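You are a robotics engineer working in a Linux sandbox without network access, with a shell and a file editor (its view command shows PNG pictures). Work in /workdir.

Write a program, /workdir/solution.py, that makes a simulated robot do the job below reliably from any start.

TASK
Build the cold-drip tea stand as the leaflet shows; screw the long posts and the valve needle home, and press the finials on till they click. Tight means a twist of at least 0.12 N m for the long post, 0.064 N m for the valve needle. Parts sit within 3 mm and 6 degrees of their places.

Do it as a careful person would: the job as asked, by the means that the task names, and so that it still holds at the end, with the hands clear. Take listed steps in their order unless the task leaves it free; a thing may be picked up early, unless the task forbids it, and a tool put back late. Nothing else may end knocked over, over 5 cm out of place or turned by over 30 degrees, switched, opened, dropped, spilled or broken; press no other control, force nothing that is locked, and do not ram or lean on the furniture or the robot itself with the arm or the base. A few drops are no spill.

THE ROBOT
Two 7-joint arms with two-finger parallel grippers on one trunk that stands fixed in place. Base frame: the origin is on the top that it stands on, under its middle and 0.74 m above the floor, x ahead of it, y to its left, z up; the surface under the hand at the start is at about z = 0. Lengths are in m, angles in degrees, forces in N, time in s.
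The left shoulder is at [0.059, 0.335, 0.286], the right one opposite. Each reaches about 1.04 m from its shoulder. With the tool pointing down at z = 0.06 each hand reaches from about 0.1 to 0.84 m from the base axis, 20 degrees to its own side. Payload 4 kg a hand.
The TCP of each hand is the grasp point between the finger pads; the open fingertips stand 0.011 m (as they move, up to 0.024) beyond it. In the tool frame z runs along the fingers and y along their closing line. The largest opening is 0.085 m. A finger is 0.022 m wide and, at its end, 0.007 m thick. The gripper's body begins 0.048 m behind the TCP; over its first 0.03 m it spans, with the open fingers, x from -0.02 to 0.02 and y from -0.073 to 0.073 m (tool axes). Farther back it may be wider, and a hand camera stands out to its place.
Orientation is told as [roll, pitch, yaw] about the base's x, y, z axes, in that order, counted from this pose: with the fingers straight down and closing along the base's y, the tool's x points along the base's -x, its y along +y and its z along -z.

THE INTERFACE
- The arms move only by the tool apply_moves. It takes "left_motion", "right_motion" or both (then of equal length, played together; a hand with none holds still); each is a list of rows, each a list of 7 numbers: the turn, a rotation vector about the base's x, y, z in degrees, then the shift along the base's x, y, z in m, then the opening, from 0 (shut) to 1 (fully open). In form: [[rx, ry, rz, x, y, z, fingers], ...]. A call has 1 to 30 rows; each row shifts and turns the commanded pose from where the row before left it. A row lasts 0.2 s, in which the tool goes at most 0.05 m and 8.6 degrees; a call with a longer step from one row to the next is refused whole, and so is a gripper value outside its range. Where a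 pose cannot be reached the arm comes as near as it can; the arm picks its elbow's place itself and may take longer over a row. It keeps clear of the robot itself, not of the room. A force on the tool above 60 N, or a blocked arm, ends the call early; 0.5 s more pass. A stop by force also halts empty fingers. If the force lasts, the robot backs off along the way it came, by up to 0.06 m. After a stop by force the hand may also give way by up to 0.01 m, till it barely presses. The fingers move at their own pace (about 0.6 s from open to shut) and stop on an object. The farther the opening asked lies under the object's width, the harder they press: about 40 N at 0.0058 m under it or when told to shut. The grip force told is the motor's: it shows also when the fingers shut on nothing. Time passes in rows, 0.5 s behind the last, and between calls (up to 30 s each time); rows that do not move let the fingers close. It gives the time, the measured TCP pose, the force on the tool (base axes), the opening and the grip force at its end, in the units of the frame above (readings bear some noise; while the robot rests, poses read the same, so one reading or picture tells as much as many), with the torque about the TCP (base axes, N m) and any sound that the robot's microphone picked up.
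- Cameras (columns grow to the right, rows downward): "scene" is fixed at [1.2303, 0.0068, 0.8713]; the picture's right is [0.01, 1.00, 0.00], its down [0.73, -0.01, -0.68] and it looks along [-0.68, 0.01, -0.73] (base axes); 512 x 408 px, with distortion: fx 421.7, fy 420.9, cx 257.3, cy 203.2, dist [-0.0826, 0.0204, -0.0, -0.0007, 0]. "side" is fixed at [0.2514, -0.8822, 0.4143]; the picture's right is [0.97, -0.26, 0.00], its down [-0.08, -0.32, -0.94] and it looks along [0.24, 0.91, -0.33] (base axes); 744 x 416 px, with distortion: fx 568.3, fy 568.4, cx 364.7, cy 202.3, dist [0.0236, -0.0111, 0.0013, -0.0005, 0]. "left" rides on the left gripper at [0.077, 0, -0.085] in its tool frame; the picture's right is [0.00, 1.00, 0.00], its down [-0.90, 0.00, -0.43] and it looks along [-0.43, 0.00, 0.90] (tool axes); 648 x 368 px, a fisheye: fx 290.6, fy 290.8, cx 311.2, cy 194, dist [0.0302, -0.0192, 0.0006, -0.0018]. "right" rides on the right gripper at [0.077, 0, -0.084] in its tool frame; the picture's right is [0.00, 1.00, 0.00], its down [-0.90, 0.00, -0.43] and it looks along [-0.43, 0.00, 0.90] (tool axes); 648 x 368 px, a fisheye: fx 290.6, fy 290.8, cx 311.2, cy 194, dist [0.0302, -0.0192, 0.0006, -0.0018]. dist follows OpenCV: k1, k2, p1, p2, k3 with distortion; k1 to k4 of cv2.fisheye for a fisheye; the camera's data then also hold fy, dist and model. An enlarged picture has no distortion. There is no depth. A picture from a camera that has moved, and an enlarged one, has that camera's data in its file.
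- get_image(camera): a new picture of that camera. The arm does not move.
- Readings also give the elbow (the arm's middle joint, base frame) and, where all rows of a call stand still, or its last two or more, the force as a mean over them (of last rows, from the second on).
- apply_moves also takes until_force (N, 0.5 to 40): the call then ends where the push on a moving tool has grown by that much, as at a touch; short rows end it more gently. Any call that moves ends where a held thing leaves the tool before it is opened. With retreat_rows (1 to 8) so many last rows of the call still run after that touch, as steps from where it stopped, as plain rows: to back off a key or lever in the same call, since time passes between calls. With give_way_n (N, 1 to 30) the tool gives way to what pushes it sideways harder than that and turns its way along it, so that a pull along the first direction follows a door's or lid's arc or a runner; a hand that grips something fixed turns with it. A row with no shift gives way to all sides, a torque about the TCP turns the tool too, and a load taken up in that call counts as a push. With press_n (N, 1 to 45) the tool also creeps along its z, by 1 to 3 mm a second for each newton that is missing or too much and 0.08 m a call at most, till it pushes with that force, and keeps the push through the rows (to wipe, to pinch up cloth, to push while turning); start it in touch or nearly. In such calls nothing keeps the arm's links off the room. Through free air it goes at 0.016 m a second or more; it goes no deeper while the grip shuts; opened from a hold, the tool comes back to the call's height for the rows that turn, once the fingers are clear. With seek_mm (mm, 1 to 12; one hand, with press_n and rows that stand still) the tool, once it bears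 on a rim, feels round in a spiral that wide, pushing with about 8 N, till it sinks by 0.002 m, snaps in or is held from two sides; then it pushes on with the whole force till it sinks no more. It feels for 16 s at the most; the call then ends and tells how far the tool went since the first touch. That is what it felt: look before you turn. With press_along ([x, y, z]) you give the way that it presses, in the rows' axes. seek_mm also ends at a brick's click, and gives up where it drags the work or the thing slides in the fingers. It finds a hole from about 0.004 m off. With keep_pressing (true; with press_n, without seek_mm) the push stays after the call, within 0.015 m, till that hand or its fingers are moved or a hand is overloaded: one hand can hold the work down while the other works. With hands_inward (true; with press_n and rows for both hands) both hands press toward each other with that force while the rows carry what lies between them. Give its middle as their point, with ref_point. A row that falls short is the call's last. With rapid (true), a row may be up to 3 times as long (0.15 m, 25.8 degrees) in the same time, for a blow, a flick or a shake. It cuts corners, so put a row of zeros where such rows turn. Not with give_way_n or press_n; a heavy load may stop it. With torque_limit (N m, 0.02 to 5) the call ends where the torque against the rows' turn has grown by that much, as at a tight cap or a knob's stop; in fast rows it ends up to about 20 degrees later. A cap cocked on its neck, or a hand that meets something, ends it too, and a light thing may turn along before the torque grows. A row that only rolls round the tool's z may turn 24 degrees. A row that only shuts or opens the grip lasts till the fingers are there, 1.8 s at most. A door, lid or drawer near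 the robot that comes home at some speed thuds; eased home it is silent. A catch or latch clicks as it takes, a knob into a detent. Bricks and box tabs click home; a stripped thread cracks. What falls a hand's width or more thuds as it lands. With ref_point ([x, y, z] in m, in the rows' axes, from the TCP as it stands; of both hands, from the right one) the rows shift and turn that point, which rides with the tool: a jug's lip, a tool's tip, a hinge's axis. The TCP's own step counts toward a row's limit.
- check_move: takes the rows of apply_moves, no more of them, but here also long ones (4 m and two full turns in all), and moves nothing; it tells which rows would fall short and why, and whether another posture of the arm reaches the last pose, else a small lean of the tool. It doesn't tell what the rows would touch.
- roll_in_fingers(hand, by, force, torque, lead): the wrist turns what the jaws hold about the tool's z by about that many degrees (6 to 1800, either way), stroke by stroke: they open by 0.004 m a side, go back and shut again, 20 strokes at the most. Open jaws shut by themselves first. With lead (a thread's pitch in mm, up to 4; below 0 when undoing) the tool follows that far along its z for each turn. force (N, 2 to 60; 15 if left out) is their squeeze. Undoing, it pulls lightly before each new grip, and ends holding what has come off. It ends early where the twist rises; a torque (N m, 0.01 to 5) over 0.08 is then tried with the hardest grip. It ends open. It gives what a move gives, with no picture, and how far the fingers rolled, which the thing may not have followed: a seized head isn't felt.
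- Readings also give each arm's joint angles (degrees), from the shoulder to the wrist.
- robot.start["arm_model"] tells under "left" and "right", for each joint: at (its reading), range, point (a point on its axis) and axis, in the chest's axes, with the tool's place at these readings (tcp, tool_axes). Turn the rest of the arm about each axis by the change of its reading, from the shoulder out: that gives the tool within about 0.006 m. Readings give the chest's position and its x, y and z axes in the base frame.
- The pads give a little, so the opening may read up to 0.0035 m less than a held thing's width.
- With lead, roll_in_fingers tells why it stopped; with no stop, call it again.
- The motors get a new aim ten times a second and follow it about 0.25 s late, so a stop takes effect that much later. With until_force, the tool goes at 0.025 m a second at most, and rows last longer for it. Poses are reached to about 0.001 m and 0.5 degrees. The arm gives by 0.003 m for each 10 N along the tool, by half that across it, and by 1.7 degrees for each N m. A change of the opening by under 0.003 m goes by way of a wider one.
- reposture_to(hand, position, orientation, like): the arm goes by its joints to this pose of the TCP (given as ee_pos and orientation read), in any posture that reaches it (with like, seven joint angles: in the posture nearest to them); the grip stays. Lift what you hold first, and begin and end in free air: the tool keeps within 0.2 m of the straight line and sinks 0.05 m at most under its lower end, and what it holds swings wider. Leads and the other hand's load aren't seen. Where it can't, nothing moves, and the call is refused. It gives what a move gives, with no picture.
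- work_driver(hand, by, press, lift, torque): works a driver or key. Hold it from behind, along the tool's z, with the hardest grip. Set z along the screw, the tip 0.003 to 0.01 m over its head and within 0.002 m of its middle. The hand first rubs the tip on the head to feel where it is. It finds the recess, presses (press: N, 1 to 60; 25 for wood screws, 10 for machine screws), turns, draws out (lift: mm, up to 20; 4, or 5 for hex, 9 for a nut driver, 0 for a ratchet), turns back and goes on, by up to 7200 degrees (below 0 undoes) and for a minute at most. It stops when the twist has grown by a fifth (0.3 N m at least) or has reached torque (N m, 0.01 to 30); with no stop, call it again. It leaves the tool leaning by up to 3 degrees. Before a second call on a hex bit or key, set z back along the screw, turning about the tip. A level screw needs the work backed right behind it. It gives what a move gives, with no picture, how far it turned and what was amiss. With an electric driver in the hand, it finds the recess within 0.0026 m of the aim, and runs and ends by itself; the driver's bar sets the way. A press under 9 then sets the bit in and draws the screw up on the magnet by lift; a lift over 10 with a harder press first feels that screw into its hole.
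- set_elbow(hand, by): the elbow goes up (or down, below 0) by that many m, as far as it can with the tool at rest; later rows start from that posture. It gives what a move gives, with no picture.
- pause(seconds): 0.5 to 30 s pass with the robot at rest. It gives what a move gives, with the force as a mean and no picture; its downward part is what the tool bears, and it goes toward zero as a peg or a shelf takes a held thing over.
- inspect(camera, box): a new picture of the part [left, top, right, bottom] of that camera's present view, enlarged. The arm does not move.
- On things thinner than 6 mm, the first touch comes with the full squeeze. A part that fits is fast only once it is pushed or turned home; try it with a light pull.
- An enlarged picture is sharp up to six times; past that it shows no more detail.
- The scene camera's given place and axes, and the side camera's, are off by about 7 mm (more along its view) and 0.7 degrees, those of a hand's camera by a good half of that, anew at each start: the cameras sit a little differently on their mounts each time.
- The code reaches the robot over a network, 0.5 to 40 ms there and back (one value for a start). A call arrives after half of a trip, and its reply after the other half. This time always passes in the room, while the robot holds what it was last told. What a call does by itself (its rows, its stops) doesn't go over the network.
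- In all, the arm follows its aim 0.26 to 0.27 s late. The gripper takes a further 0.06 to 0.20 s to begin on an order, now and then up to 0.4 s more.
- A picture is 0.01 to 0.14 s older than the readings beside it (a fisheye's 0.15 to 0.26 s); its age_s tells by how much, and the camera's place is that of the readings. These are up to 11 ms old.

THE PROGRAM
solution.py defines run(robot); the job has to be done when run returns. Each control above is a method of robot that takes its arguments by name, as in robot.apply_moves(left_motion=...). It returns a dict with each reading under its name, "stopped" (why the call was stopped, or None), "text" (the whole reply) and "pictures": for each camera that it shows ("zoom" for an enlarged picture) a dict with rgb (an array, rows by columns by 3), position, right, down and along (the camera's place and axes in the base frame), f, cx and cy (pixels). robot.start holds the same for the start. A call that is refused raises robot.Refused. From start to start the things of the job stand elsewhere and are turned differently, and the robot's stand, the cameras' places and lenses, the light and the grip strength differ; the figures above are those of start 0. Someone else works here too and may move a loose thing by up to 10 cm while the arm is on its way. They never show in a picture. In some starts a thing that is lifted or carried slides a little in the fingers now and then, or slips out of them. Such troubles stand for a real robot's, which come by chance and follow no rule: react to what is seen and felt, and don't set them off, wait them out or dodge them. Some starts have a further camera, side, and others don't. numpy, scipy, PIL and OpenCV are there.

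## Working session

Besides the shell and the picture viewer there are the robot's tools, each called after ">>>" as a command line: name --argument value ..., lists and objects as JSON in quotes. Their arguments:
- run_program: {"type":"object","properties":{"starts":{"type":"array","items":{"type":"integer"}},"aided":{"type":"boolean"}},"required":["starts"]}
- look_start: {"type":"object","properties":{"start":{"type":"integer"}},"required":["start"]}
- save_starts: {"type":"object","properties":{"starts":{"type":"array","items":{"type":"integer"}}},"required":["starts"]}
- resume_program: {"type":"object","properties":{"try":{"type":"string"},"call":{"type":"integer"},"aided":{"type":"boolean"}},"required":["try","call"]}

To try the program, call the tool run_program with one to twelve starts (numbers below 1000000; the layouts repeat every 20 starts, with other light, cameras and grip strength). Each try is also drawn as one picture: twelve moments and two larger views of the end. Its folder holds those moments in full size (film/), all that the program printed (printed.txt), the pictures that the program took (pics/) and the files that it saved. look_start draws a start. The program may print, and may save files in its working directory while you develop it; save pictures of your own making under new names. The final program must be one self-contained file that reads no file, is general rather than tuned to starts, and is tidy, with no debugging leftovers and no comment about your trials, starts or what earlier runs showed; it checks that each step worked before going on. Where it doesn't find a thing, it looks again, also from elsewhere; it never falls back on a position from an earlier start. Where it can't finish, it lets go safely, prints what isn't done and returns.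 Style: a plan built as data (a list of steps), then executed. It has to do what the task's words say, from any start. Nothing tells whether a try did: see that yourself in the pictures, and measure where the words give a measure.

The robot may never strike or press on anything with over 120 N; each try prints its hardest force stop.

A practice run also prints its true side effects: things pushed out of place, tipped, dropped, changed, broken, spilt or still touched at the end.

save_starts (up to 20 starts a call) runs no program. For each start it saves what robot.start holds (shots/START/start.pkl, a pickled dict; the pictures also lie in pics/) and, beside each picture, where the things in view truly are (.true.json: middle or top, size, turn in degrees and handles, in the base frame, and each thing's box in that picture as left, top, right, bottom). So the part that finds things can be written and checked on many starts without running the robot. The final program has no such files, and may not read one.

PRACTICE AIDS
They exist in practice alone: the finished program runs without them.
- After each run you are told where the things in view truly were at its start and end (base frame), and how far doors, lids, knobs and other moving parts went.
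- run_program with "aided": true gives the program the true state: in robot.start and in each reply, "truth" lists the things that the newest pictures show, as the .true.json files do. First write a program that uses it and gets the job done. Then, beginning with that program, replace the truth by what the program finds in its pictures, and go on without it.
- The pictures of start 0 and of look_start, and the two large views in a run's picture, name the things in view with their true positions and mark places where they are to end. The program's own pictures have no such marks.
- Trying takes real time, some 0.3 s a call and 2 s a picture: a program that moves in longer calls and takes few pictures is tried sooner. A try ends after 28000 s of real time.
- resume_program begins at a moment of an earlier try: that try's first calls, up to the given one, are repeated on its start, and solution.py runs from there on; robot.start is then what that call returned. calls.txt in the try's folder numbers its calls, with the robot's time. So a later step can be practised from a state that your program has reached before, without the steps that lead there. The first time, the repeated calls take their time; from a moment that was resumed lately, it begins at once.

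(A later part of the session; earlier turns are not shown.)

```bash
cd /workdir && cat src/m2_parts.py src/m2b_hand.py
```

```text
WOOD, BRASS, HOLE = ("wood", "glossy wood"), ("brass",), ()
POST_X = 75
OBLONG = ("plinth", "shelf")

SHAPES = {
    "plinth": Shape(Solid([(0, 0), (0.5, 0), (2, 1.5), (2, 14.8), (0.8, 16), (0, 16)], WOOD, core=(98, 53)),
                    Solid(tube(31, 34, 16, 19), BRASS),
                    *(Solid(rod(3, 16, 27, 0.8), BRASS, at=(x, 0)) for x in (POST_X, -POST_X))),
    "shelf": Shape(Solid(rod(1, 0, 10), WOOD, core=(94, 28)), Solid(rod(23, 0, 10), HOLE),
                   *(Solid(rod(4.6, 0, 10), HOLE, at=(x, 0)) for x in (POST_X, -POST_X))),
    "long post": Shape(Solid(rod(11, 0, 100), (*WOOD, "shaded wood", "dark wood")),
                       Solid(rod(4, 100, 120, 1), BRASS)),
    "short post": Shape(Solid(rod(11, 0, 70), ("dark wood", "shaded wood")), Solid(rod(4, 70, 87, 1), BRASS)),
    "coaster": Shape(Solid(rod(29, 0, 12), ("wood",))),
    "beaker": Shape(Solid([(0, 0), (27, 0), (27, 64), (24, 64), (24, 5), (0, 5)], ("white",))),
    "dripper": Shape(Solid([(0, 0), (21.7, 0), (21.7, 24), (27, 24), (27, 50), (23, 50), (18, 4), (0, 4)],
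                           ("green",))),
    "strainer": Shape(Solid([(0, 0), (15.5, 0), (17.5, 2), (17.5, 36.5), (26, 36.5), (26, 44.7), (15.5, 44.7),
                             (15.5, 35.5), (0, 35.5)], ("white", "steel", "black", "leaves")),
                      Solid(rod(15.5, 31, 35.5), ("leaves",))),
    "spreader": Shape(Solid([(0, 0), (13.7, 0), (13.7, 6), (22, 6), (22, 9), (7, 9), (7, 23), (0, 23)], ("red",))),
    "finial": Shape(Solid([(0, 9), (4.3, 9), (4.3, 1), (5.4, 1), (5.4, 0), (10.3, 0), (10.8, 1), (10.8, 8.3),
                           (10.4, 8.6), (10.8, 8.9), (10.8, 12.6), (8.1, 17.6), (3.5, 19.7), (0, 20)], BRASS)),
    "tank": Shape(Solid([(0, 0), (21, 0), (21, 9), (28, 9), (28, 75), (25, 75), (25, 12), (0, 12)], ("glass",)),
                  Solid(rod(11.7, 12, 26), BRASS)),
    "lid": Shape(Solid([(11, 0), (24, 0), (24, 6), (28, 6), (28, 15.5), (27, 16.5), (11, 16.5)],
                       ("black", "steel"))),
    "needle": Shape(Solid([(0, 70), (9, 70), (9, 86.5), (7.2, 90), (0, 90)], ("orange",)), Solid(rod(3, 0, 70), BRASS)),
    "leaflet": Shape(Solid(rod(1, -8, 1), ("paper",), core=(212, 153))),
    "table": Shape(Solid(rod(2, -200, 0), ("table",), core=(1200, 1200))),
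    "pillar": Shape(Solid(rod(60, 0, 340), ("white",))),
    "mast": Shape(Solid(rod(60, 0, 700), ("steel",))),
    "joint": Shape(Solid([(0, -50), (35, -35), (50, 0), (35, 35), (0, 50)], ("white",))),
    "peg": Shape(Solid(rod(4, 0, 12), ("steel",))),
    "holder": Shape(Solid(rod(10, 0, 42), WOOD)),
}

# For each part, in mm: its width where it is gripped, the heights between which it has that width,
# and the height that the fingers must stay above as it is seated.
GRIPS = {
    "plinth": (68, 16, 19, 16.3),
    "shelf": (58, 0, 10, -3),
    "long post": (22, 0, 100, 30),
    "short post": (22, 0, 70, 20),
    "coaster": (58, 0, 12, 4),
    "beaker": (54, 0, 64, 10),
    "dripper": (54, 24, 50, 27),
    "strainer": (52, 36.5, 44.7, 37.5),
    "spreader": (14, 9, 23, 10.5),
    "finial": (22, 0, 13, 1.5),
    "tank": (56, 9, 75, 20),
    "lid": (56, 6, 16, 7.5),
    "needle": (18, 70, 88, 69),
}


@dataclass(eq=False)
class Thing:
    """A shape at a pose, from which the hand keeps a margin away."""
    name: str
    pose: np.ndarray = None
    shape: Shape = None
    margin: float = 2.5 * MM
    score: float = 1.0  # how surely it was seen there; 0 when it is lost
    known: bool = False  # whether it is clear how it lies

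    def __post_init__(self):
        self.shape = self.shape or SHAPES[self.name]

    @property
    def middle(self):
        return apply(self.pose, self.shape.middle)

    @property
    def tilt(self):
        return angle(self.pose[:3, 2], UP)

    @property
    def width(self):
        return GRIPS[self.name][0] * MM

    @property
    def waist(self):
        """The middle of the stretch where it is gripped, in its own frame."""
        return UP * np.mean(GRIPS[self.name][1:3]) * MM

    def lose(self):
        self.score, self.known = 0.0, False
# ---------------------------------------------------------------- the hand

DOWN = pose(np.diag([-1.0, 1.0, -1.0]))
WIDEST = 0.085
PAD_HALF_WIDTH = 0.011
PALM = 0.043


def fingertip(width):
    """How far the fingertips stand beyond the TCP at this opening."""
    return np.sqrt(0.05715 ** 2 - (width / 2 - 0.005) ** 2) - 0.0321


def finger_ends(width):
    """The corners of the fingers' ends in the tool's frame."""
    return np.array([(x, side * (width / 2 + y), fingertip(width)) for x in (-PAD_HALF_WIDTH, PAD_HALF_WIDTH)
                     for y in (0, 7 * MM) for side in (-1, 1)])


def hand_blocks(width):
    """Convex blocks (corner lists, tool frame) that make up the hand: two fingers first, then the rest."""
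    y, tip, shut = width / 2 / MM, fingertip(width) / MM, 1 - width / WIDEST

    def prism(low, high, outline, side=1):
        return np.array([(x, side * b, c) for x in (low, high) for b, c in outline]) * MM

    def box(low, high, half, top, bottom):
        return prism(low, high, [(-half, top), (half, top), (half, bottom), (-half, bottom)])

    def barrel(radius, top, bottom):
        return np.array([(radius * np.cos(a), radius * np.sin(a), z)
                         for a in np.arange(12) * np.pi / 6 for z in (top, bottom)]) * MM

    finger = [(y, tip), (y + 7, tip), (y + 14, tip - 30), (y, tip - 38)]
    knuckle = [(y, tip - 38), (y + 14, tip - 30), (y + 32, tip - 47), (y + 32, tip - 56), (y + 2, tip - 50)]
    link = [(y + 2, tip - 46), (y + 32, tip - 52), (70 - 7 * shut, -90 + 24 * shut), (30, -92), (8, -76)]
    return [*(prism(-half, half, outline, side) for half, outline in ((11, finger), (14, knuckle), (19.5, link))
              for side in (-1, 1)),
            box(-22, 22, 20, -50, -90), box(-37, 37, 38, -70, -100), barrel(39, -85, -230), barrel(50, -230, -355),
            box(35, 90, 22, -83, -125), box(35, 82, 46, -122, -158), box(-59, -30, 16, -68, -112)]


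@cache
def hand_cloud(millimetres):
    """Balls (x, y, z, radius) over the hand's surface at this opening."""
    balls = []
    for k, block in enumerate(hand_blocks(millimetres * MM)):
        spacing, radius = np.array((4, 0) if k < 2 else (9, 2) if k < 7 else (30, 8) if k == 9 else (16, 5)) * MM
        shares = np.array([(i, j, 16 - i - j) for i in range(17) for j in range(17 - i)]) / 16
        faces = (shares @ block[ConvexHull(block).simplices]).reshape(-1, 3)
        points = thinned(np.concatenate([block, faces]), spacing)
        balls.append(np.c_[points, np.full(len(points), radius)])
    return np.concatenate(balls)


def tool_cloud(width, shape=None, held=None):
    """Balls over the hand and over a part that it holds at the pose held (in the tool's frame)."""
    hand = hand_cloud(round(width / MM))
    if shape is None:
        return hand
    points = apply(held, shape.hull)
    return np.concatenate([hand, np.c_[points, np.zeros(len(points))]])
```

```bash
cd /workdir && cat src/m3_vision.py
```

```text
# ---------------------------------------------------------------- pictures

# Mean and spread of log(red / green), log(blue / green) and log brightness, all relative to the mat.
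COLOURS = {
    "mat": ((0.0, 0.0, -0.1), (0.02, 0.035, 0.3)),
    "table": ((0.19, -0.32, 0.2), (0.02, 0.03, 0.25)),
    "floor": ((0.24, -0.55, -0.4), (0.03, 0.06, 0.25)),
    "white": ((0.13, -0.18, 0.15), (0.025, 0.04, 0.3)),
    "paper": ((0.17, -0.225, 0.33), (0.015, 0.02, 0.2)),
    "black": ((0.13, -0.15, -1.0), (0.03, 0.04, 0.45)),
    "steel": ((0.08, -0.14, -0.55), (0.06, 0.1, 0.25)),
    "glass": ((0.05, -0.14, -0.05), (0.03, 0.05, 0.2)),
    "wood": ((0.36, -0.52, 0.15), (0.04, 0.07, 0.25)),
    "glossy wood": ((0.26, -0.31, 0.42), (0.04, 0.08, 0.15)),
    "shaded wood": ((0.35, -0.37, -0.4), (0.07, 0.13, 0.2)),
    "dark wood": ((0.3, -0.22, -0.9), (0.08, 0.1, 0.3)),
    "brass": ((0.36, -1.05, -0.45), (0.07, 0.22, 0.45)),
    "green": ((-0.33, -0.53, -0.7), (0.12, 0.1, 0.45)),
    "leaves": ((-0.06, -0.5, -0.5), (0.07, 0.1, 0.3)),
    "red": ((1.05, -0.24, -0.3), (0.28, 0.07, 0.4)),
    "orange": ((0.75, -0.95, 0.0), (0.15, 0.22, 0.3)),
}


def log_colour(rgb):
    log = np.log(rgb + 8.0)
    return np.stack([log[..., 0] - log[..., 1], log[..., 2] - log[..., 1], log.mean(-1)], -1)


def mat_colour(views):
    """The colour of the mat, which is the large blue area in the views."""
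    seen = np.concatenate([log_colour(v.image[::4, ::4])[v.clear[::2, ::2] > 0] for v in views])
    seen = seen[seen[:, 2] > np.median(seen[:, 2]) - 0.5]
    blueness = seen[:, 1] - seen[:, 0]
    return np.median(seen[blueness > np.percentile(blueness, 96) - 0.08], 0)


@dataclass
class Camera:
    """What is learnt about a hand's camera: how it sits on its mount, and how it sees the mat."""
    mount: np.ndarray = field(default_factory=lambda: np.eye(4))
    mat_colour: np.ndarray = None
    sightings: list = field(default_factory=list)  # views of the plinth, with its pose in them


def camera_pose(picture):
    axes = np.stack([picture[k] for k in ("right", "down", "along")], 1)
    return pose(Rotation.from_matrix(axes).as_matrix(), picture["position"])


class View:
    """An enlarged picture from a hand's camera, taken with the tool at this pose and opening.

    Maps of what its pixels show have half its size.
    """

    def __init__(self, picture, camera, tool, width):
        self.camera, self.tool, self.width = camera, tool, width
        self.focal, self.centre = picture["f"], np.array([picture["cx"], picture["cy"]])
        self.given = camera_pose(picture)
        self.image = cv2.GaussianBlur(np.ascontiguousarray(picture["rgb"], np.uint8), (0, 0), 0.8)
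        self.mask_hand()

    @property
    def pose(self):
        return self.given @ self.camera.mount

    @property
    def eye(self):
        return self.pose[:3, 3]

    def mask_hand(self):
        """Marks the pixels that show the room, rather than the picture's border or the hand."""
        self.clear = np.zeros(self.image[::2, ::2].shape[:2], np.uint8)
        self.clear[2:-2, 2:-2] = 1
        for block in hand_blocks(self.width)[:7]:
            self.paint(self.clear, apply(self.tool, block), 0, int(self.focal / 100) + 1)

    def paint(self, mask, points, value, border):
        """Fills the outline of the points in a map."""
        hull = cv2.convexHull(np.round(np.clip(self.project(points) / 2, -3000, 3000)).astype(np.int32))
        cv2.fillConvexPoly(mask, hull, value)
        cv2.polylines(mask, [hull], True, value, border)

    def project(self, points, camera=None):
        """Where points of the base frame lie in the picture."""
        p = apply(inverse(self.pose if camera is None else camera), points)
        return p[..., :2] / np.maximum(p[..., 2:], 0.01) * self.focal + self.centre

    def read(self, values, uv):
        """A map's values at the picture's pixels uv."""
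        at = np.clip(uv / 2 + 0.5, 0, np.array(values.shape[::-1]) - 1).astype(int)
        return values[at[..., 1], at[..., 0]]

    def lay_flat(self, values, grid, z):
        """A map's values at the points of a grid at the height z."""
        corner, step = grid[0, 0], grid[1, 1] - grid[0, 0]
        plane = np.array([[0, step[0], corner[0]], [step[1], 0, corner[1]], [0, 0, z], [0, 0, 1]])
        lens = np.array([[self.focal, 0, self.centre[0]], [0, self.focal, self.centre[1]], [0, 0, 2]])
        return cv2.warpPerspective(values, lens @ inverse(self.pose)[:3] @ plane, grid.shape[1::-1],
                                   flags=cv2.INTER_NEAREST | cv2.WARP_INVERSE_MAP)

    @cached_property
    def colours(self):
        """For each of the COLOURS, a map of how likely each pixel shows it (0 to 255)."""
        seen = log_colour(cv2.pyrDown(np.float32(self.image))) - np.float32(self.camera.mat_colour)
        odds = {name: np.exp(-0.5 * np.sum(((seen - np.float32(mean)) / np.float32(spread)) ** 2, -1))
                / np.sqrt(np.prod(spread), dtype=np.float32) for name, (mean, spread) in COLOURS.items()}
        total = sum(odds.values()) + 0.2
        return {name: cv2.GaussianBlur(np.uint8(255 * value / total), (3, 3), 0.5) for name, value in odds.items()}

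    def likeness(self, colours):
        return sum(np.float32(self.colours[name]) for name in colours) * self.clear / 255

    def shows(self, uv):
        return self.read(self.clear, uv) > 0

    def shows_points(self, points, uv):
        """The same for points at these pixels; the fingers cannot hide what lies between them."""
        framed = np.all((uv > 4) & (uv < np.array(self.image.shape[1::-1]) - 4), -1)
        between = np.abs((points - self.tool[:3, 3]) @ self.tool[:3, 1]) < self.width / 2 - MM
        return self.shows(uv) | framed & between

    def sample(self, uv):
        uv = np.float32(uv)
        return np.float32(cv2.remap(self.image, uv[..., 0], uv[..., 1], cv2.INTER_LINEAR, None, cv2.BORDER_REPLICATE))


@dataclass
class Edges:
    """The edge points of a shape that a view shows, and where and how clearly they were found in it."""
    view: View
    point: np.ndarray  # in the shape's frame
    pixel: np.ndarray
    across: np.ndarray
    metres: np.ndarray  # a pixel's size there
    length: np.ndarray  # of the edge that the point stands for, as it is seen
    strength: np.ndarray = None

    def errors(self, place, camera=None):
        uv = self.view.project(apply(place, self.point), camera)
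        return np.sum((uv - self.pixel) * self.across, 1) * self.metres

    def distinct_length(self):
        """The lengths, shared out where several edges run together in the picture."""
        size = 5 * MM
        cell = np.round(self.pixel * self.metres.sum() / max(len(self.metres), 1) / size) @ [1, 10000]
        cell = np.unique(cell, return_inverse=True)[1]
        return self.length * np.minimum(1, 1.1 * size / np.bincount(cell, self.length)[cell])


class Fit(NamedTuple):
    """A pose laid on pictures, the share of the shape's edges that were found, and the length of all of them."""
    place: np.ndarray
    quality: float
    length: float

    @property
    def evidence(self):
        """Edges that are found speak for the pose, and those that are missing against it."""
        return self.length * (self.quality - 0.35)


def edges_in_view(view, shape, place, screens=()):
    """The edges that the shape would show at that place, behind the screens (shape, pose)."""
    index = shape.visible_edges(apply(inverse(place), view.eye))
    points = apply(place, shape.point[index])
    uv = view.project(points)
    along = view.project(points + shape.tangent[index] @ place[:3, :3].T) - uv
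    metres = (points - view.eye) @ view.pose[:3, 2] / view.focal
    length = np.linalg.norm(along, axis=1) * metres
    keep = view.shows_points(points, uv) & (length > 0.2 * np.linalg.norm(shape.tangent[index], axis=1))
    for other, other_place in screens:
        back = inverse(other_place)
        keep[keep] = ~other.blocks(apply(back, points[keep]), apply(back, view.eye))
    across = unit(along[keep])[:, ::-1] * [1, -1]
    return Edges(view, shape.point[index[keep]], uv[keep], across, metres[keep], length[keep], np.zeros(keep.sum()))


ASKEW = float(os.environ.get("ASKEW", 1.0))
def match_edges(view, shape, place, spread, screens=()):
    """Looks across each edge of the shape, about spread metres far, for an edge in the picture that runs alike."""
    edges = edges_in_view(view, shape, place, screens)
    if not len(edges.point):
        return edges
    sigma = max(spread / np.median(edges.metres), 1.0)
    step = max(0.5, sigma / 12)
    offsets = np.arange(-int(2.5 * sigma / step) - 3, int(2.5 * sigma / step) + 4) * step
    line = edges.pixel[:, None] + edges.across[:, None] * offsets[:, None]
    aside = (edges.across[:, ::-1] * [1, -1])[:, None] * 1.5
    left, middle, right = (view.sample(line + k * aside) for k in (-1, 0, 1))
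    colours = (left + middle + right) / 3
    slope = np.linalg.norm(colours[:, 2:] - colours[:, :-2], axis=2) / (2 * step)
    slope -= ASKEW * np.linalg.norm(left - right, axis=2)[:, 1:-1] / 3
    slope /= 40 + colours[:, 1:-1].mean(2)
    peak = (slope[:, 1:-1] > slope[:, :-2]) & (slope[:, 1:-1] >= slope[:, 2:])
    merit = peak * np.minimum(slope[:, 1:-1], 0.15) * np.exp(-0.5 * (offsets[2:-2] / sigma) ** 2)
    best, row = merit.argmax(1) + 1, np.arange(len(line))
    a, b, c = slope[row, best - 1], slope[row, best], slope[row, best + 1]
    offset = offsets[best + 1] + step * np.clip(0.5 * (a - c) / (a - 2 * b + c - 1e-9), -0.5, 0.5)
    edges.pixel = edges.pixel + edges.across * offset[:, None]
    edges.strength = np.clip((b - 0.01) / 0.04, 0, 1) * (merit.max(1) > 0)
    return edges


def best_shift(shape, views, place, axes, reach, screens=(), steps=8):
    """The pose shifted along two axes, by up to reach, to where the pictures have most of the shape's edges."""
    span = np.linspace(-reach, reach, 2 * steps + 1)
    shifts = (span[:, None, None] * axes[0] + span[:, None] * axes[1]).reshape(-1, 3)
    merit = np.zeros(len(shifts))
    for view in views:
        edges = edges_in_view(view, shape, place, screens)
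        if len(edges.point):
            points = apply(place, edges.point[::2])[:, None] + shifts
            uv = view.project(points)
            half = max(0.6 * reach / steps / np.median(edges.metres), 1.0) * edges.across[::2, None]
            a, b = view.sample(uv + half), view.sample(uv - half)
            contrast = np.linalg.norm(a - b, axis=2) / (40 + (a + b).mean(2) / 2)
            merit += np.average(np.minimum(contrast, 0.3) * view.shows_points(points, uv), 0, edges.length[::2])
    return moved(place, shifts[np.argmax(merit * (1 - 0.05 * np.linalg.norm(shifts, axis=1) / reach))])


def robust_step(errors, strength, count, spread, prior=None):
    """One Gauss-Newton step; errors(step) and prior(step) give residuals, the latter in sigmas."""
    probes = np.eye(count) * 1e-5
    now = errors(np.zeros(count))
    slopes = np.stack([errors(p) - now for p in probes], 1) / 1e-5
    weight = strength / (1 + (now / (0.6 * spread)) ** 2) ** 2 / (2 * spread) ** 2
    normal, pull = slopes.T @ (slopes * weight[:, None]), slopes.T @ (weight * now)
    if prior:
        off = prior(np.zeros(count))
        bend = np.stack([prior(p) - off for p in probes], 1) / 1e-5
        normal, pull = normal + bend.T @ bend, pull + bend.T @ off
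    return -np.linalg.solve(normal + np.eye(count) * 1e2, pull)


def fit_pose(shape, views, start, sigma, frame=None, spreads=(3, 2, 1.5, 1, 0.6, 0.4), screens=(), slack=0.6 * MM):
    """Lays the shape on the pictures' edges.

    sigma tells how far it may shift (mm) and turn (degrees) from start, along the axes of frame.
    """
    frame = pose(None, apply(start, shape.middle)) if frame is None else frame
    scale = np.maximum(sigma, 1e-3) * np.repeat([MM, np.pi / 180], 3)
    local, state = inverse(frame) @ start, np.zeros(6)

    def placed(step):
        return frame @ nudged(np.eye(4), state + step) @ local

    for spread in spreads:
        matches = [match_edges(view, shape, placed(0), spread * MM, screens) for view in views]
        strength = np.concatenate([m.strength for m in matches])
        if len(strength) < 8:
            return Fit(start, 0.0, 0.0)

        def errors(step):
            return np.concatenate([m.errors(placed(step)) for m in matches])

        for _ in range(2):
            state = state + robust_step(errors, strength, 6, spread * MM, lambda step: (state + step) / scale)
    limit = np.concatenate([np.maximum(slack, 0.9 * m.metres) for m in matches])
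    length, found = np.concatenate([m.distinct_length() for m in matches]), np.abs(errors(0)) < limit
    return Fit(placed(0), np.average(np.minimum(2 * strength, 1) * found, weights=length), length.sum())


def calibrate(camera, views, plinth):
    """Finds the camera's seat on its mount from these and earlier views of the plinth.

    Returns the plinth's pose, or None if the views do not show it there.
    """
    sightings, before = [*camera.sightings, (views, plinth)], camera.mount
    scale = np.repeat([5 * MM, np.radians(0.5)], 3)
    state = np.r_[before[:3, 3], np.radians(turn_between(np.eye(4), before)), np.zeros(3 * len(sightings))]

    def placed(step):
        """The mount, and the plinth's pose in each sighting."""
        mount, shifts = (state + step)[:6], (state + step)[6:].reshape(-1, 3)
        return nudged(np.eye(4), mount), [nudged(place, [x, y, 0, 0, 0, yaw])
                                          for (_, place), (x, y, yaw) in zip(sightings, shifts)]

    def errors(step):
        mount, places = placed(step)
        return np.concatenate([m.errors(places[k], m.view.given @ mount) for k, m in matches])

    for spread in (6, 5, 4, 3, 2, 1.5, 1, 0.7, 0.5, 0.4, 0.3)[3 * bool(camera.sightings):]:
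        camera.mount, places = placed(0)
        matches = [(k, match_edges(view, SHAPES["plinth"], places[k], spread * MM))
                   for k, (seen, _) in enumerate(sightings) for view in seen]
        strength = np.concatenate([m.strength for _, m in matches])
        for _ in range(2):
            state += robust_step(errors, strength, len(state), spread * MM, lambda step: (state + step)[:6] / scale)
    camera.mount, places = placed(0)
    if fit_pose(SHAPES["plinth"], views, places[-1], np.zeros(6), spreads=(0.4,)).quality < 0.45:
        camera.mount = before
        return None
    camera.sightings.append((views, places[-1]))
    return places[-1]
```

```bash
cd /workdir && cat src/m4_find.py src/m5_arm.py
```

```text
# ---------------------------------------------------------------- finding things

MAT_TOP = 0.010
SURE, PLAIN = 0.38, 0.55  # scores from which a find is believed, and from which it is beyond doubt
PILLARS = np.array([[0.06, 0.33], [0.06, -0.33], [0.0, 0.0]])
WORK_AREA = np.array([[0.0, -0.55], [1.02, 0.62]])


def cells(low, high, step):
    """A grid of (x, y) points."""
    return np.stack(np.meshgrid(*(np.arange(a, b, step) for a, b in zip(low, high)), indexing="ij"), -1)


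def at_height(xy, z):
    return np.concatenate([xy, np.broadcast_to(z, xy.shape[:-1])[..., None]], -1)


def agreement(views, maps, points):
    """The mean of the views' maps where they show the points."""
    total = weight = 0.0
    for view, values in zip(views, maps):
        uv = view.project(points)
        shown = view.shows(uv)
        total, weight = total + shown * view.read(values, uv), weight + shown
    return total / (weight + 0.1)


def flat_agreement(views, maps, grid, z):
    """The same for a whole grid at the height z."""
    total = sum(view.lay_flat(values, grid, z) for view, values in zip(views, maps))
    return total / (sum(view.lay_flat(view.clear, grid, z) for view in views) + np.float32(0.1))


def colour_fit(shape, views, place):
    """How far the views show the shape's colours where it would be."""
    return np.concatenate([agreement(views, [view.likeness(look) for view in views], apply(place, points))
                           for look, points in shape.swatches.items()]).mean()


class Table:
    """The table's top and the blue mat on it."""

    STEP = 0.002

    def __init__(self, views):
        grid = cells(*WORK_AREA, self.STEP)
        blue = flat_agreement(views, [v.likeness(["mat"]) for v in views], grid, MAT_TOP)
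        points = grid[self.largest_patch(blue > 0.5)]
        yaw = cv2.minAreaRect(np.float32(points))[2]
        low, high = np.percentile(points @ turn("z", yaw)[:2, :2], [0.3, 99.7], axis=0)
        self.mat = turn("z", yaw) @ shift(*(low + high) / 2)
        self.half = (high - low) / 2 * 1.006
        top = flat_agreement(views, [v.likeness(["mat", "table", "paper"]) for v in views], grid, 0.0)
        self.outline = cv2.convexHull(np.float32(grid[self.largest_patch(top > 0.6)]))
        self.bare = np.any([v.lay_flat(v.likeness(["mat"]), grid, MAT_TOP) > 0.45 for v in views], 0) & (blue > 0.2)
        slab = Shape(Solid(rod(1, -20, MAT_TOP / MM), ("mat",), core=self.half / MM))
        self.things = [Thing("table", np.eye(4), margin=0.0), Thing("mat", self.mat, slab, margin=0.0)]

    @staticmethod
    def largest_patch(mask):
        solid = cv2.morphologyEx(np.uint8(mask), cv2.MORPH_OPEN, np.ones((7, 7), np.uint8))
        _, labels, stats, _ = cv2.connectedComponentsWithStats(cv2.dilate(solid, np.ones((15, 15), np.uint8)))
        return (labels == 1 + stats[1:, cv2.CC_STAT_AREA].argmax()) & (solid > 0)

    def inset(self, xy):
        """How far inside the mat's border the points lie."""
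        return np.min(self.half - np.abs((xy - self.mat[:2, 3]) @ self.mat[:2, :2]), -1)

    def is_bare(self, xy):
        """Which of the points are on the mat and were seen with nothing on them."""
        cell = np.clip(np.round((xy - WORK_AREA[0]) / self.STEP).astype(int), 0, np.array(self.bare.shape) - 1)
        return self.bare[cell[..., 0], cell[..., 1]]

    def outward(self, xy):
        """The way out over the mat's nearest border."""
        local = (xy - self.mat[:2, 3]) @ self.mat[:2, :2]
        side = np.argmin(self.half - np.abs(local))
        return self.mat[:3, side] * np.sign(local[side])

    def bears(self, xy):
        """Which of the points are places where a part could lie."""
        corners = self.outline[:, 0]
        inward = unit(np.roll(corners, -1, 0) - corners)[:, ::-1] * [-1, 1]
        on_top = np.all(xy @ inward.T - np.sum(corners * inward, 1) > -0.01, -1)
        return on_top & (np.linalg.norm(xy[..., None, :] - PILLARS, axis=-1).min(-1) > 0.06)


def find_leaflet(views):
    """The leaflet's leaning board, or None."""
    maps = [cv2.GaussianBlur(v.likeness(["paper"]) - v.likeness(["table", "mat", "floor"]), (0, 0), 1.5) for v in views]
    half, line, ones = SHAPES["leaflet"].solids[0].core, np.linspace(-1, 1, 14), np.ones(14)
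    border = np.concatenate([np.c_[line, ones], np.c_[line, -ones], np.c_[ones, line], np.c_[-ones, line]])
    lean = shift(z=0.002) @ turn("x", 60) @ shift(y=half[1])

    def contrast(feet, yaw, widths):
        """How much more like paper it is just inside the board's border than just outside."""
        rings = at_height(np.array([border * (half + side * w * MM) for w in widths for side in (-1, 1)]), 0.0)
        points = at_height(feet, 0.0)[:, None, None] + apply(turn("z", yaw) @ lean, rings)
        return agreement(views, maps, points).mean(2) @ np.resize([1, -1], len(rings)) / len(widths)

    spots, guesses = cells((0.05, -0.5), (0.9, 0.6), 0.015).reshape(-1, 2), []
    for yaw in range(0, 360, 5):
        behind = turn("z", yaw)[:2, 1]
        feet = spots[spots @ behind < 0.15]
        feet = feet[agreement(views, maps, at_height(feet + behind * 0.02, 0.035)) > 0]
        if len(feet):
            scores = contrast(feet, yaw, [18, 60])
            guesses.append((scores.max(), [*feet[scores.argmax()] * 100, yaw]))
    fits = [minimize(lambda s: -contrast(s[None, :2] / 100, s[2], [4, 12])[0], state, method="Nelder-Mead",
                     options={"initial_simplex": np.vstack([state, state + np.eye(3)]), "xatol": 0.05})
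            for _, state in sorted(guesses, key=lambda guess: -guess[0])[:6]]
    best = min(fits, key=lambda fit: fit.fun, default=None)
    if best is None or best.fun > -0.25:
        return None
    return Thing("leaflet", standing([*best.x[:2] / 100, 0], best.x[2]) @ lean, margin=6 * MM, score=-best.fun)


def lies(name):
    """The ways in which the part may lie: its axes, and how unusual that is."""
    if name in OBLONG:
        return [(turn("z", yaw), 0.0) for yaw in range(0, 180, 5)]
    if name == "coaster":
        return [(np.eye(4), 0.0)]
    odd = {"lid": (), "spreader": (30, 130), "strainer": (76,), "finial": (30, 90, 158)}.get(name, (30, 60, 90))
    inverted = [] if "post" in name else [(turn("x", 180), 0.15 if name == "beaker" else 0.05)]
    return [(np.eye(4), 0.0), *inverted,
            *((turn("z", yaw) @ turn("y", tilt), 0.04 if tilt > 70 else 0.08)
              for tilt in odd for yaw in range(0, 360, 15))]


def settled(shape, place, floor):
    """The pose raised or lowered till the part's lowest point is at the height of floor."""
    return moved(place, UP * (floor - apply(place, shape.point)[:, 2].min()))


def tipped(shape, place, axis, degrees):
    """The pose turned about the part's middle."""
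    middle = apply(place, shape.middle)
    return shift(*middle) @ turn(axis, degrees) @ shift(*-middle) @ place


class Search:
    """Looks for parts in some views, over a region; what is found is not taken for another part again."""

    def __init__(self, views, table, low, high, step, screens):
        self.views, self.table, self.step, self.screens = views, table, step, screens
        self.grid = cells(low, high, step)
        self.on_mat, self.mat_level = table.inset(self.grid) > 0, round(MAT_TOP / step)
        self.possible = np.float32([table.bears(row) for row in self.grid]) * self.nearness(self.grid)
        self.claimed = [np.zeros_like(view.clear) for view in views]
        self.taken = []

    def nearness(self, xy):
        """Parts are less likely far from the mat."""
        return np.clip(1.4 + 4 * self.table.inset(xy), 0.4, 1)

    def claim(self, thing):
        """Leaves the pixels of a known thing out of further searches."""
        self.taken.append(thing)
        for solid in thing.shape.solids:
            if not solid.hole:
                points = apply(thing.pose, solid.edges()[:, 0])
                for view, mask in zip(self.views, self.claimed):
                    view.paint(mask, points, 1, 2)

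    def maps(self, look):
        return [view.likeness(look) * (1 - np.float32(0.7) * mask) for view, mask in zip(self.views, self.claimed)]

    def colour_peaks(self, name, maps):
        """Yields the poses in which the part's colours fit best: score, spot, how unusual, pose."""
        shape, cell = SHAPES[name], np.array([self.step, self.step, MAT_TOP / self.mat_level])
        pad, (rows, cols) = int(shape.reach / self.step) + 2, self.on_mat.shape

        def plane(look, level):
            return flat_agreement(self.views, maps[look], self.grid, level * cell[2])

        @cache
        def layer(look, level):
            return np.pad(np.where(self.on_mat, plane(look, level + self.mat_level), plane(look, level)), pad)

        for axes, unusual in lies(name):
            place = settled(shape, axes @ shift(*-shape.middle), 0.005 if name == "shelf" else 0.0)
            swatches = [(look, *at) for look, points in shape.swatches.items()
                        for at in np.round(apply(place, points) / cell).astype(int)]
            score = sum(layer(look, level)[pad + i:pad + i + rows, pad + j:pad + j + cols]
                        for look, i, j, level in swatches) * self.possible / len(swatches)
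            for _ in range(4):
                i, j = np.unravel_index(score.argmax(), score.shape)
                yield score[i, j] - unusual, self.grid[i, j], unusual, moved(place, [*self.grid[i, j], 0])
                score[max(i - 6, 0):i + 7, max(j - 6, 0):j + 7] = 0

    def guesses(self, name, maps, count):
        """The best of the colour peaks that differ from one another."""
        peaks, chosen = sorted(self.colour_peaks(name, maps), key=lambda peak: -peak[0]), []
        for score, spot, unusual, place in peaks:
            peers = [c for c in chosen if bool(c[1]) == bool(unusual)]
            twins = [c for c in peers if np.linalg.norm(c[0] - spot) < 0.025]
            alike = any(angle(c[2][:3, 2], place[:3, 2]) < 40 for c in twins)
            if score > max(0.12, 0.5 * peaks[0][0]) and len(peers) < (count if unusual else 3) and not alike:
                chosen.append((spot, unusual, place))
        return chosen

    def rests(self, name, spot, unusual, place):
        """The ways in which a guess may rest: its pose, the floor's height, whether it is level, how unusual."""
        shape, inset = SHAPES[name], self.table.inset(spot)
        level = abs(place[2, 2]) > 0.99 and name != "needle"
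        floors = [MAT_TOP] if inset > shape.radius else [0.0] if inset < -shape.radius - 0.005 else [0.0, MAT_TOP]
        for floor in floors + ([2 * MAT_TOP] if name == "shelf" else []):
            yield place, floor, level, unusual
        if len(floors) == 2 and level:
            for tilt in (14, 27):
                yield tipped(shape, place, np.cross(UP, self.table.outward(spot)), tilt), 0.0, False, unusual + 0.05

    def refine(self, shape, place, floor, level, views, reach):
        """Fits the part to the edges in the views, as it rests on the floor."""
        give = 0 if level else 8
        place = best_shift(shape, views, settled(shape, place, floor), np.eye(3), reach, self.screens)
        place = fit_pose(shape, views, place, [3, 3, give / 6, give, give, 8], screens=self.screens,
                         spreads=(reach / MM / 4, 2, 1.5) if not level or shape.radius > 0.05 else (1.5,)).place
        place = settled(shape, place, floor)
        fits = [fit_pose(shape, [view], place, [2, 2, give / 12, give / 3, give / 3, 2], spreads=(1.2, 0.8, 0.6),
                         screens=self.screens) for view in views]
        return fits[0][0], np.mean([fit.quality for fit in fits])

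    def find(self, name, count=6, reach=0.012, enough=0.6):
        """The best pose for the part and its score, from 0 to 1; it looks no further once that is enough."""
        shape = SHAPES[name]
        maps = {look: self.maps(look) for look in shape.swatches}
        best = (None, 0.0)
        for guess in self.guesses(name, maps, count):
            middle = apply(guess[2], shape.middle)
            views = sorted((v for v in self.views if np.mean(v.shows(v.project(apply(guess[2], shape.point)))) > 0.6),
                           key=lambda v: np.linalg.norm(v.eye - middle))[:3]
            for place, floor, level, unusual in self.rests(name, *guess) if views else ():
                place, quality = self.refine(shape, place, floor, level, views, reach)
                colour = np.concatenate([agreement(self.views, maps[look], apply(place, points))
                                         for look, points in shape.swatches.items()]).mean()
                score = (np.sqrt(colour) * quality * (1 - unusual) * self.nearness(place[:2, 3])
                         * self.plausible(name, place, floor))
                if score > best[1]:
                    best = (place, score)
            if best[1] > enough:
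                break
        return best

    def assign(self, parts, least):
        """Finds the parts, the surest first, so that none is given the place of another."""
        queue = [(-1.0, k, part) for k, part in enumerate(parts)]
        while queue:
            before, k, part = heapq.heappop(queue)
            part.lose()
            place, score = self.find(part.name)
            if score > least and (score > PLAIN or not queue or score >= -queue[0][0]):
                part.pose, part.score = place, score
                self.claim(part)
            elif score > least or before == -1.0:
                heapq.heappush(queue, (-score, k, part))

    def plausible(self, name, place, floor):
        """Less than 1 for a pose that is inside the mat or another thing, or that hangs in the air."""
        shape = SHAPES[name]
        inside, points = apply(place, np.concatenate(list(shape.swatches.values()))), apply(place, shape.point)
        clash = any(np.mean(t.shape.gap(apply(inverse(t.pose), inside)) < -MM) > 0.1 for t in self.taken)
        sunk = np.max(np.minimum(self.table.inset(points[:, :2]), MAT_TOP - points[:, 2])) > 0.005
        hangs = floor > 0 and self.table.inset(apply(place, shape.middle)[:2]) < -0.004
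        return 0.0 if clash else 0.7 if sunk or hangs else 1.0
# ---------------------------------------------------------------- arms

FELL_SHORT = "it fell short"


class Kinematics:
    """One arm's joints, to foresee how it follows a path of its tool."""

    UPPER_ARM, FOREARM, HAND = 0.42, 0.315, 0.3095
    EASY_RANGE = np.radians([(-165, 165), (-20, 115), (-110, 110), (6, 141), (-120, 120), (12, 114), (-163, 163)])

    def __init__(self, start, hand):
        model = start["arm_model"][hand]
        chest = pose(np.array(start["chest axes"]).T, start["chest position"])
        self.zero = np.radians(model["at"])
        self.points = apply(chest, model["point"])
        self.shoulder = self.points[1]
        self.axes = unit(np.array(model["axis"]) @ chest[:3, :3].T)
        self.tool = chest @ pose(Rotation.from_matrix(np.array(model["tool_axes"]).T).as_matrix(), model["tcp"])
        self.twists = np.zeros((7, 4, 4))
        self.twists[:, :3, :3] = np.cross(np.eye(3), self.axes[:, None])
        self.twists[:, :3, 3] = np.cross(self.points, self.axes)
        self.squares = self.twists @ self.twists

    def forward(self, joints):
        """The tool's pose, and a point on and the direction of each joint's axis."""
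        q = (joints - self.zero)[:, None, None]
        links = np.eye(4) + np.sin(q) * self.twists + (1 - np.cos(q)) * self.squares
        for k in range(1, 7):
            links[k] = links[k - 1] @ links[k]
        points = np.einsum("kij,kj->ki", links[:, :3, :3], self.points) + links[:, :3, 3]
        return links[6] @ self.tool, points, np.einsum("kij,kj->ki", links[:, :3, :3], self.axes)

    def step(self, joints, goal):
        """The least change of the joints towards goal, and how far off the tool was."""
        tool, points, axes = self.forward(joints)
        spin = goal[:3, :3] @ tool[:3, :3].T
        error = np.r_[goal[:3, 3] - tool[:3, 3], 0.15 * (spin - spin.T)[[2, 0, 1], [1, 2, 0]]]
        slopes = np.c_[np.cross(axes, tool[:3, 3] - points), 0.3 * axes].T
        return slopes.T @ np.linalg.solve(slopes @ slopes.T + 1e-4 * np.eye(6), error), np.linalg.norm(error)

    def trace(self, joints, path):
        """The joints at each pose of the path, or None if the arm would not get through."""
        low = np.minimum(self.EASY_RANGE[:, 0], joints - 0.02)
        high = np.maximum(self.EASY_RANGE[:, 1], joints + 0.02)
        postures = []
        for goal in path:
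            for _ in range(4):
                change, error = self.step(joints, goal)
                joints = joints + change
                if error < 0.01:
                    break
            if error > 0.01 or np.any(joints < low) or np.any(joints > high):
                return None
            postures.append(joints)
        return postures

    def bones(self, joints):
        """Points along the arm's middle line, from the upper arm to the wrist."""
        chain = self.forward(joints)[1][2:6]
        return np.concatenate([np.linspace(a, b, 4)[1:] for a, b in itertools.pairwise(chain)])

    def strain(self, tool):
        """How hard it is for the arm to hold its tool so; infinite where it cannot."""
        to_wrist = tool[:3, 3] - self.HAND * tool[:3, 2] - self.shoulder
        span = np.linalg.norm(to_wrist)
        if not 0.26 < span < 0.727:
            return np.inf
        out = to_wrist / span
        along = (self.UPPER_ARM ** 2 - self.FOREARM ** 2 + span ** 2) / (2 * span)
        elbow = along * out + np.sqrt(self.UPPER_ARM ** 2 - along ** 2) * unit(UP - out[2] * out)
        forearm, way = unit(to_wrist - elbow), tool[:3, 2]
        bend = angle(forearm, way)
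        roll = angle(way - forearm * (way @ forearm), forearm * (elbow @ forearm) - elbow)
        if not 14 < bend < 114 or roll > 115:
            return np.inf
        return span + 25 * max(span - 0.68, 0.3 - span, 0) + max(bend - 104, 28 - bend, 0) / 8 + max(roll - 60, 0) / 40


class Arm:
    """One arm with its hand and camera; aim is the pose that it was last told, tool the one it measures."""

    HOME_JOINTS = np.radians([-17, 16, 0, 72, 0, 92, 0])
    GIVE = 0.6 * MM  # how far the aim lies beyond the tool for each newton of a push

    def __init__(self, robot, hand):
        self.robot, self.hand = robot, hand
        self.side = 1 if hand == "left" else -1
        self.model, self.camera, self.lens = Kinematics(robot.start, hand), Camera(), robot.start["pictures"][hand]
        self.read(robot.start)
        self.aim, self.opening = self.tool, WIDEST
        self.lens_pose = inverse(self.tool) @ camera_pose(self.lens)
        self.load = self.held = None
        self.clicked = False
        self.home = self.model.forward(self.HOME_JOINTS)[0]

    def call(self, control, **arguments):
        try:
            reply = getattr(self.robot, control)(**arguments)
        except self.robot.Refused as refusal:
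            raise Trouble(f"the robot refused a call ({refusal})") from None
        self.clicked |= any(sound in str(reply.get("heard")) for sound in ("snap", "click"))
        return reply

    def read(self, reply):
        def reading(name):
            return reply[f"{self.hand}_{name}"]

        axes = Rotation.from_euler("xyz", reading("orientation"), degrees=True).as_matrix()
        self.tool = pose(axes, reading("ee_pos")) @ DOWN
        self.joints = np.radians(reading("joint angles"))
        self.width, self.force = reading("grip_width"), np.array(reading("force"))

    @property
    def azimuth(self):
        return heading(self.aim @ DOWN)

    @property
    def roll(self):
        """How far the wrist is rolled about the tool's z from the middle of its range, in degrees."""
        return np.degrees(self.joints[6]) * np.sign(self.model.axes[6] @ self.model.tool[:3, 2])

    def cloud(self):
        return tool_cloud(self.width, self.load.shape, self.held) if self.load else tool_cloud(self.opening)

    def is_home(self):
        return distance(self.aim, self.home) < MM

    def motion(self, path):
        """The rows for a path, as the argument of apply_moves or check_move."""
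        opening = min(self.opening / WIDEST, 1)
        return {f"{self.hand}_motion": [np.r_[turn_between(a, b), b[:3, 3] - a[:3, 3], opening].tolist()
                                        for a, b in itertools.pairwise([self.aim, *path])]}

    def can_follow(self, path):
        """Asks the robot whether it reaches every pose of the path."""
        every = len(path) // 29 + 1
        reply = self.call("check_move", **self.motion([*path[every - 1:-1:every], path[-1]]))
        return "fall short" not in reply["text"]

    def follow(self, path, **options):
        """Moves through the poses, one a row; returns why the robot stopped early, or None."""
        for first in range(0, len(path), 30):
            piece = path[first:first + 30]
            reply = self.call("apply_moves", **self.motion(piece), **options)
            self.read(reply)
            stopped, self.aim = reply["stopped"], piece[-1]
            if "press_n" in options:
                self.aim = moved(self.tool, -UP * self.GIVE * options["press_n"])
            elif distance(self.tool, self.aim) > 0.006 or np.linalg.norm(turn_between(self.tool, self.aim)) > 3:
                stopped = stopped or FELL_SHORT
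            if stopped:
                self.aim = self.tool
            if self.load and (self.width < 4 * MM or "left the tool" in str(stopped)):
                self.load.lose()
                self.load = None
                raise Trouble("it slipped out of the fingers")
            if stopped:
                return stopped
        return None

    def travel(self, path, **options):
        """Follows a path through free air, and comes to rest."""
        stopped = self.follow([*path, path[-1]], **options)
        if stopped == FELL_SHORT and distance(self.tool, path[-1]) < 0.025:
            stopped = self.follow(glide(self.aim, path[-1], 0.01))
        if stopped:
            raise Trouble(f"the {self.hand} arm did not get through ({stopped})")

    def rise_to(self, height):
        """Goes straight up to that height, or as far as the arm reaches."""
        path = glide(self.aim, moved(self.aim, UP * max(height - self.aim[2, 3], 0)), 0.01)
        while len(path) > 3 and self.model.trace(self.joints, path) is None:
            path.pop()
        if height > self.aim[2, 3]:
            self.travel(path)

    def creep(self, *goals, force=4.0, step=0.005):
        """Goes slowly through the goals till it feels a push; returns whether it did."""
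        path = [p for a, b in itertools.pairwise([self.aim, *goals]) for p in glide(a, b, step)]
        return bool(self.follow(path, until_force=force))

    def press(self, force, **options):
        """Pushes straight down with that force; returns why the robot stopped, or None."""
        return self.follow([self.aim] * 5, press_n=force, press_along=[0, 0, -1], **options)

    def twist(self, degrees, pace, force, torque):
        """Pushes along the tool and turns it clockwise; returns how far, and whether the torque was reached."""
        start = self.tool
        path = [self.aim @ turn("z", max(a, 0)) for a in np.arange(-3 * pace, degrees + 0.1, pace)[:30]]
        stopped = self.follow(path, press_n=force, torque_limit=torque)
        return (heading(inverse(start) @ self.tool) + 60) % 360 - 60, "torque grew" in str(stopped)

    def set_opening(self, width):
        """Moves the fingers, and eases any push of the arm."""
        self.opening = width
        self.follow([self.tool] * 2)

    def grip(self, part):
        """Shuts the fingers; returns whether they hold the part, else opens them again."""
        opening = self.opening
        self.set_opening(0.0)
        if abs(self.width - part.width + MM) < 4 * MM:
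            self.load = part
        else:
            self.set_opening(opening)
        return self.load is part

    def let_go(self):
        self.load = None
        self.set_opening(min(self.width + 0.012, WIDEST))

    def unwind(self):
        """At home, brings the elbow and the wrist back to the middle of their ranges."""
        if np.abs(self.joints - self.HOME_JOINTS).max() > np.radians(20):
            angles = Rotation.from_matrix((self.home @ DOWN)[:3, :3]).as_euler("xyz", degrees=True)
            self.read(self.call("reposture_to", hand=self.hand, position=self.home[:3, 3].tolist(),
                                orientation=angles.tolist(), like=np.degrees(self.HOME_JOINTS).tolist()))
            self.aim = self.home

    def look(self, point, radius):
        """An enlarged picture of what lies within radius of the point."""
        seen = apply(inverse(self.tool @ self.lens_pose), point)
        focal, size = self.lens["f"], np.array(self.lens["rgb"].shape[1::-1])
        half = np.clip(focal * np.arctan(radius / np.linalg.norm(seen)), 60, 200)
        centre = unit(seen[:2]) * np.radians(angle(seen, UP)) * focal + [self.lens["cx"], self.lens["cy"]]
        centre = np.clip(centre, [half, 30], size - [half, 30])
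        extent = np.minimum(half, np.minimum(centre, size - centre))
        reply = self.call("inspect", camera=self.hand, box=np.r_[centre - extent, centre + extent].tolist())
        return View(reply["pictures"]["zoom"], self.camera, self.tool, self.width)
```

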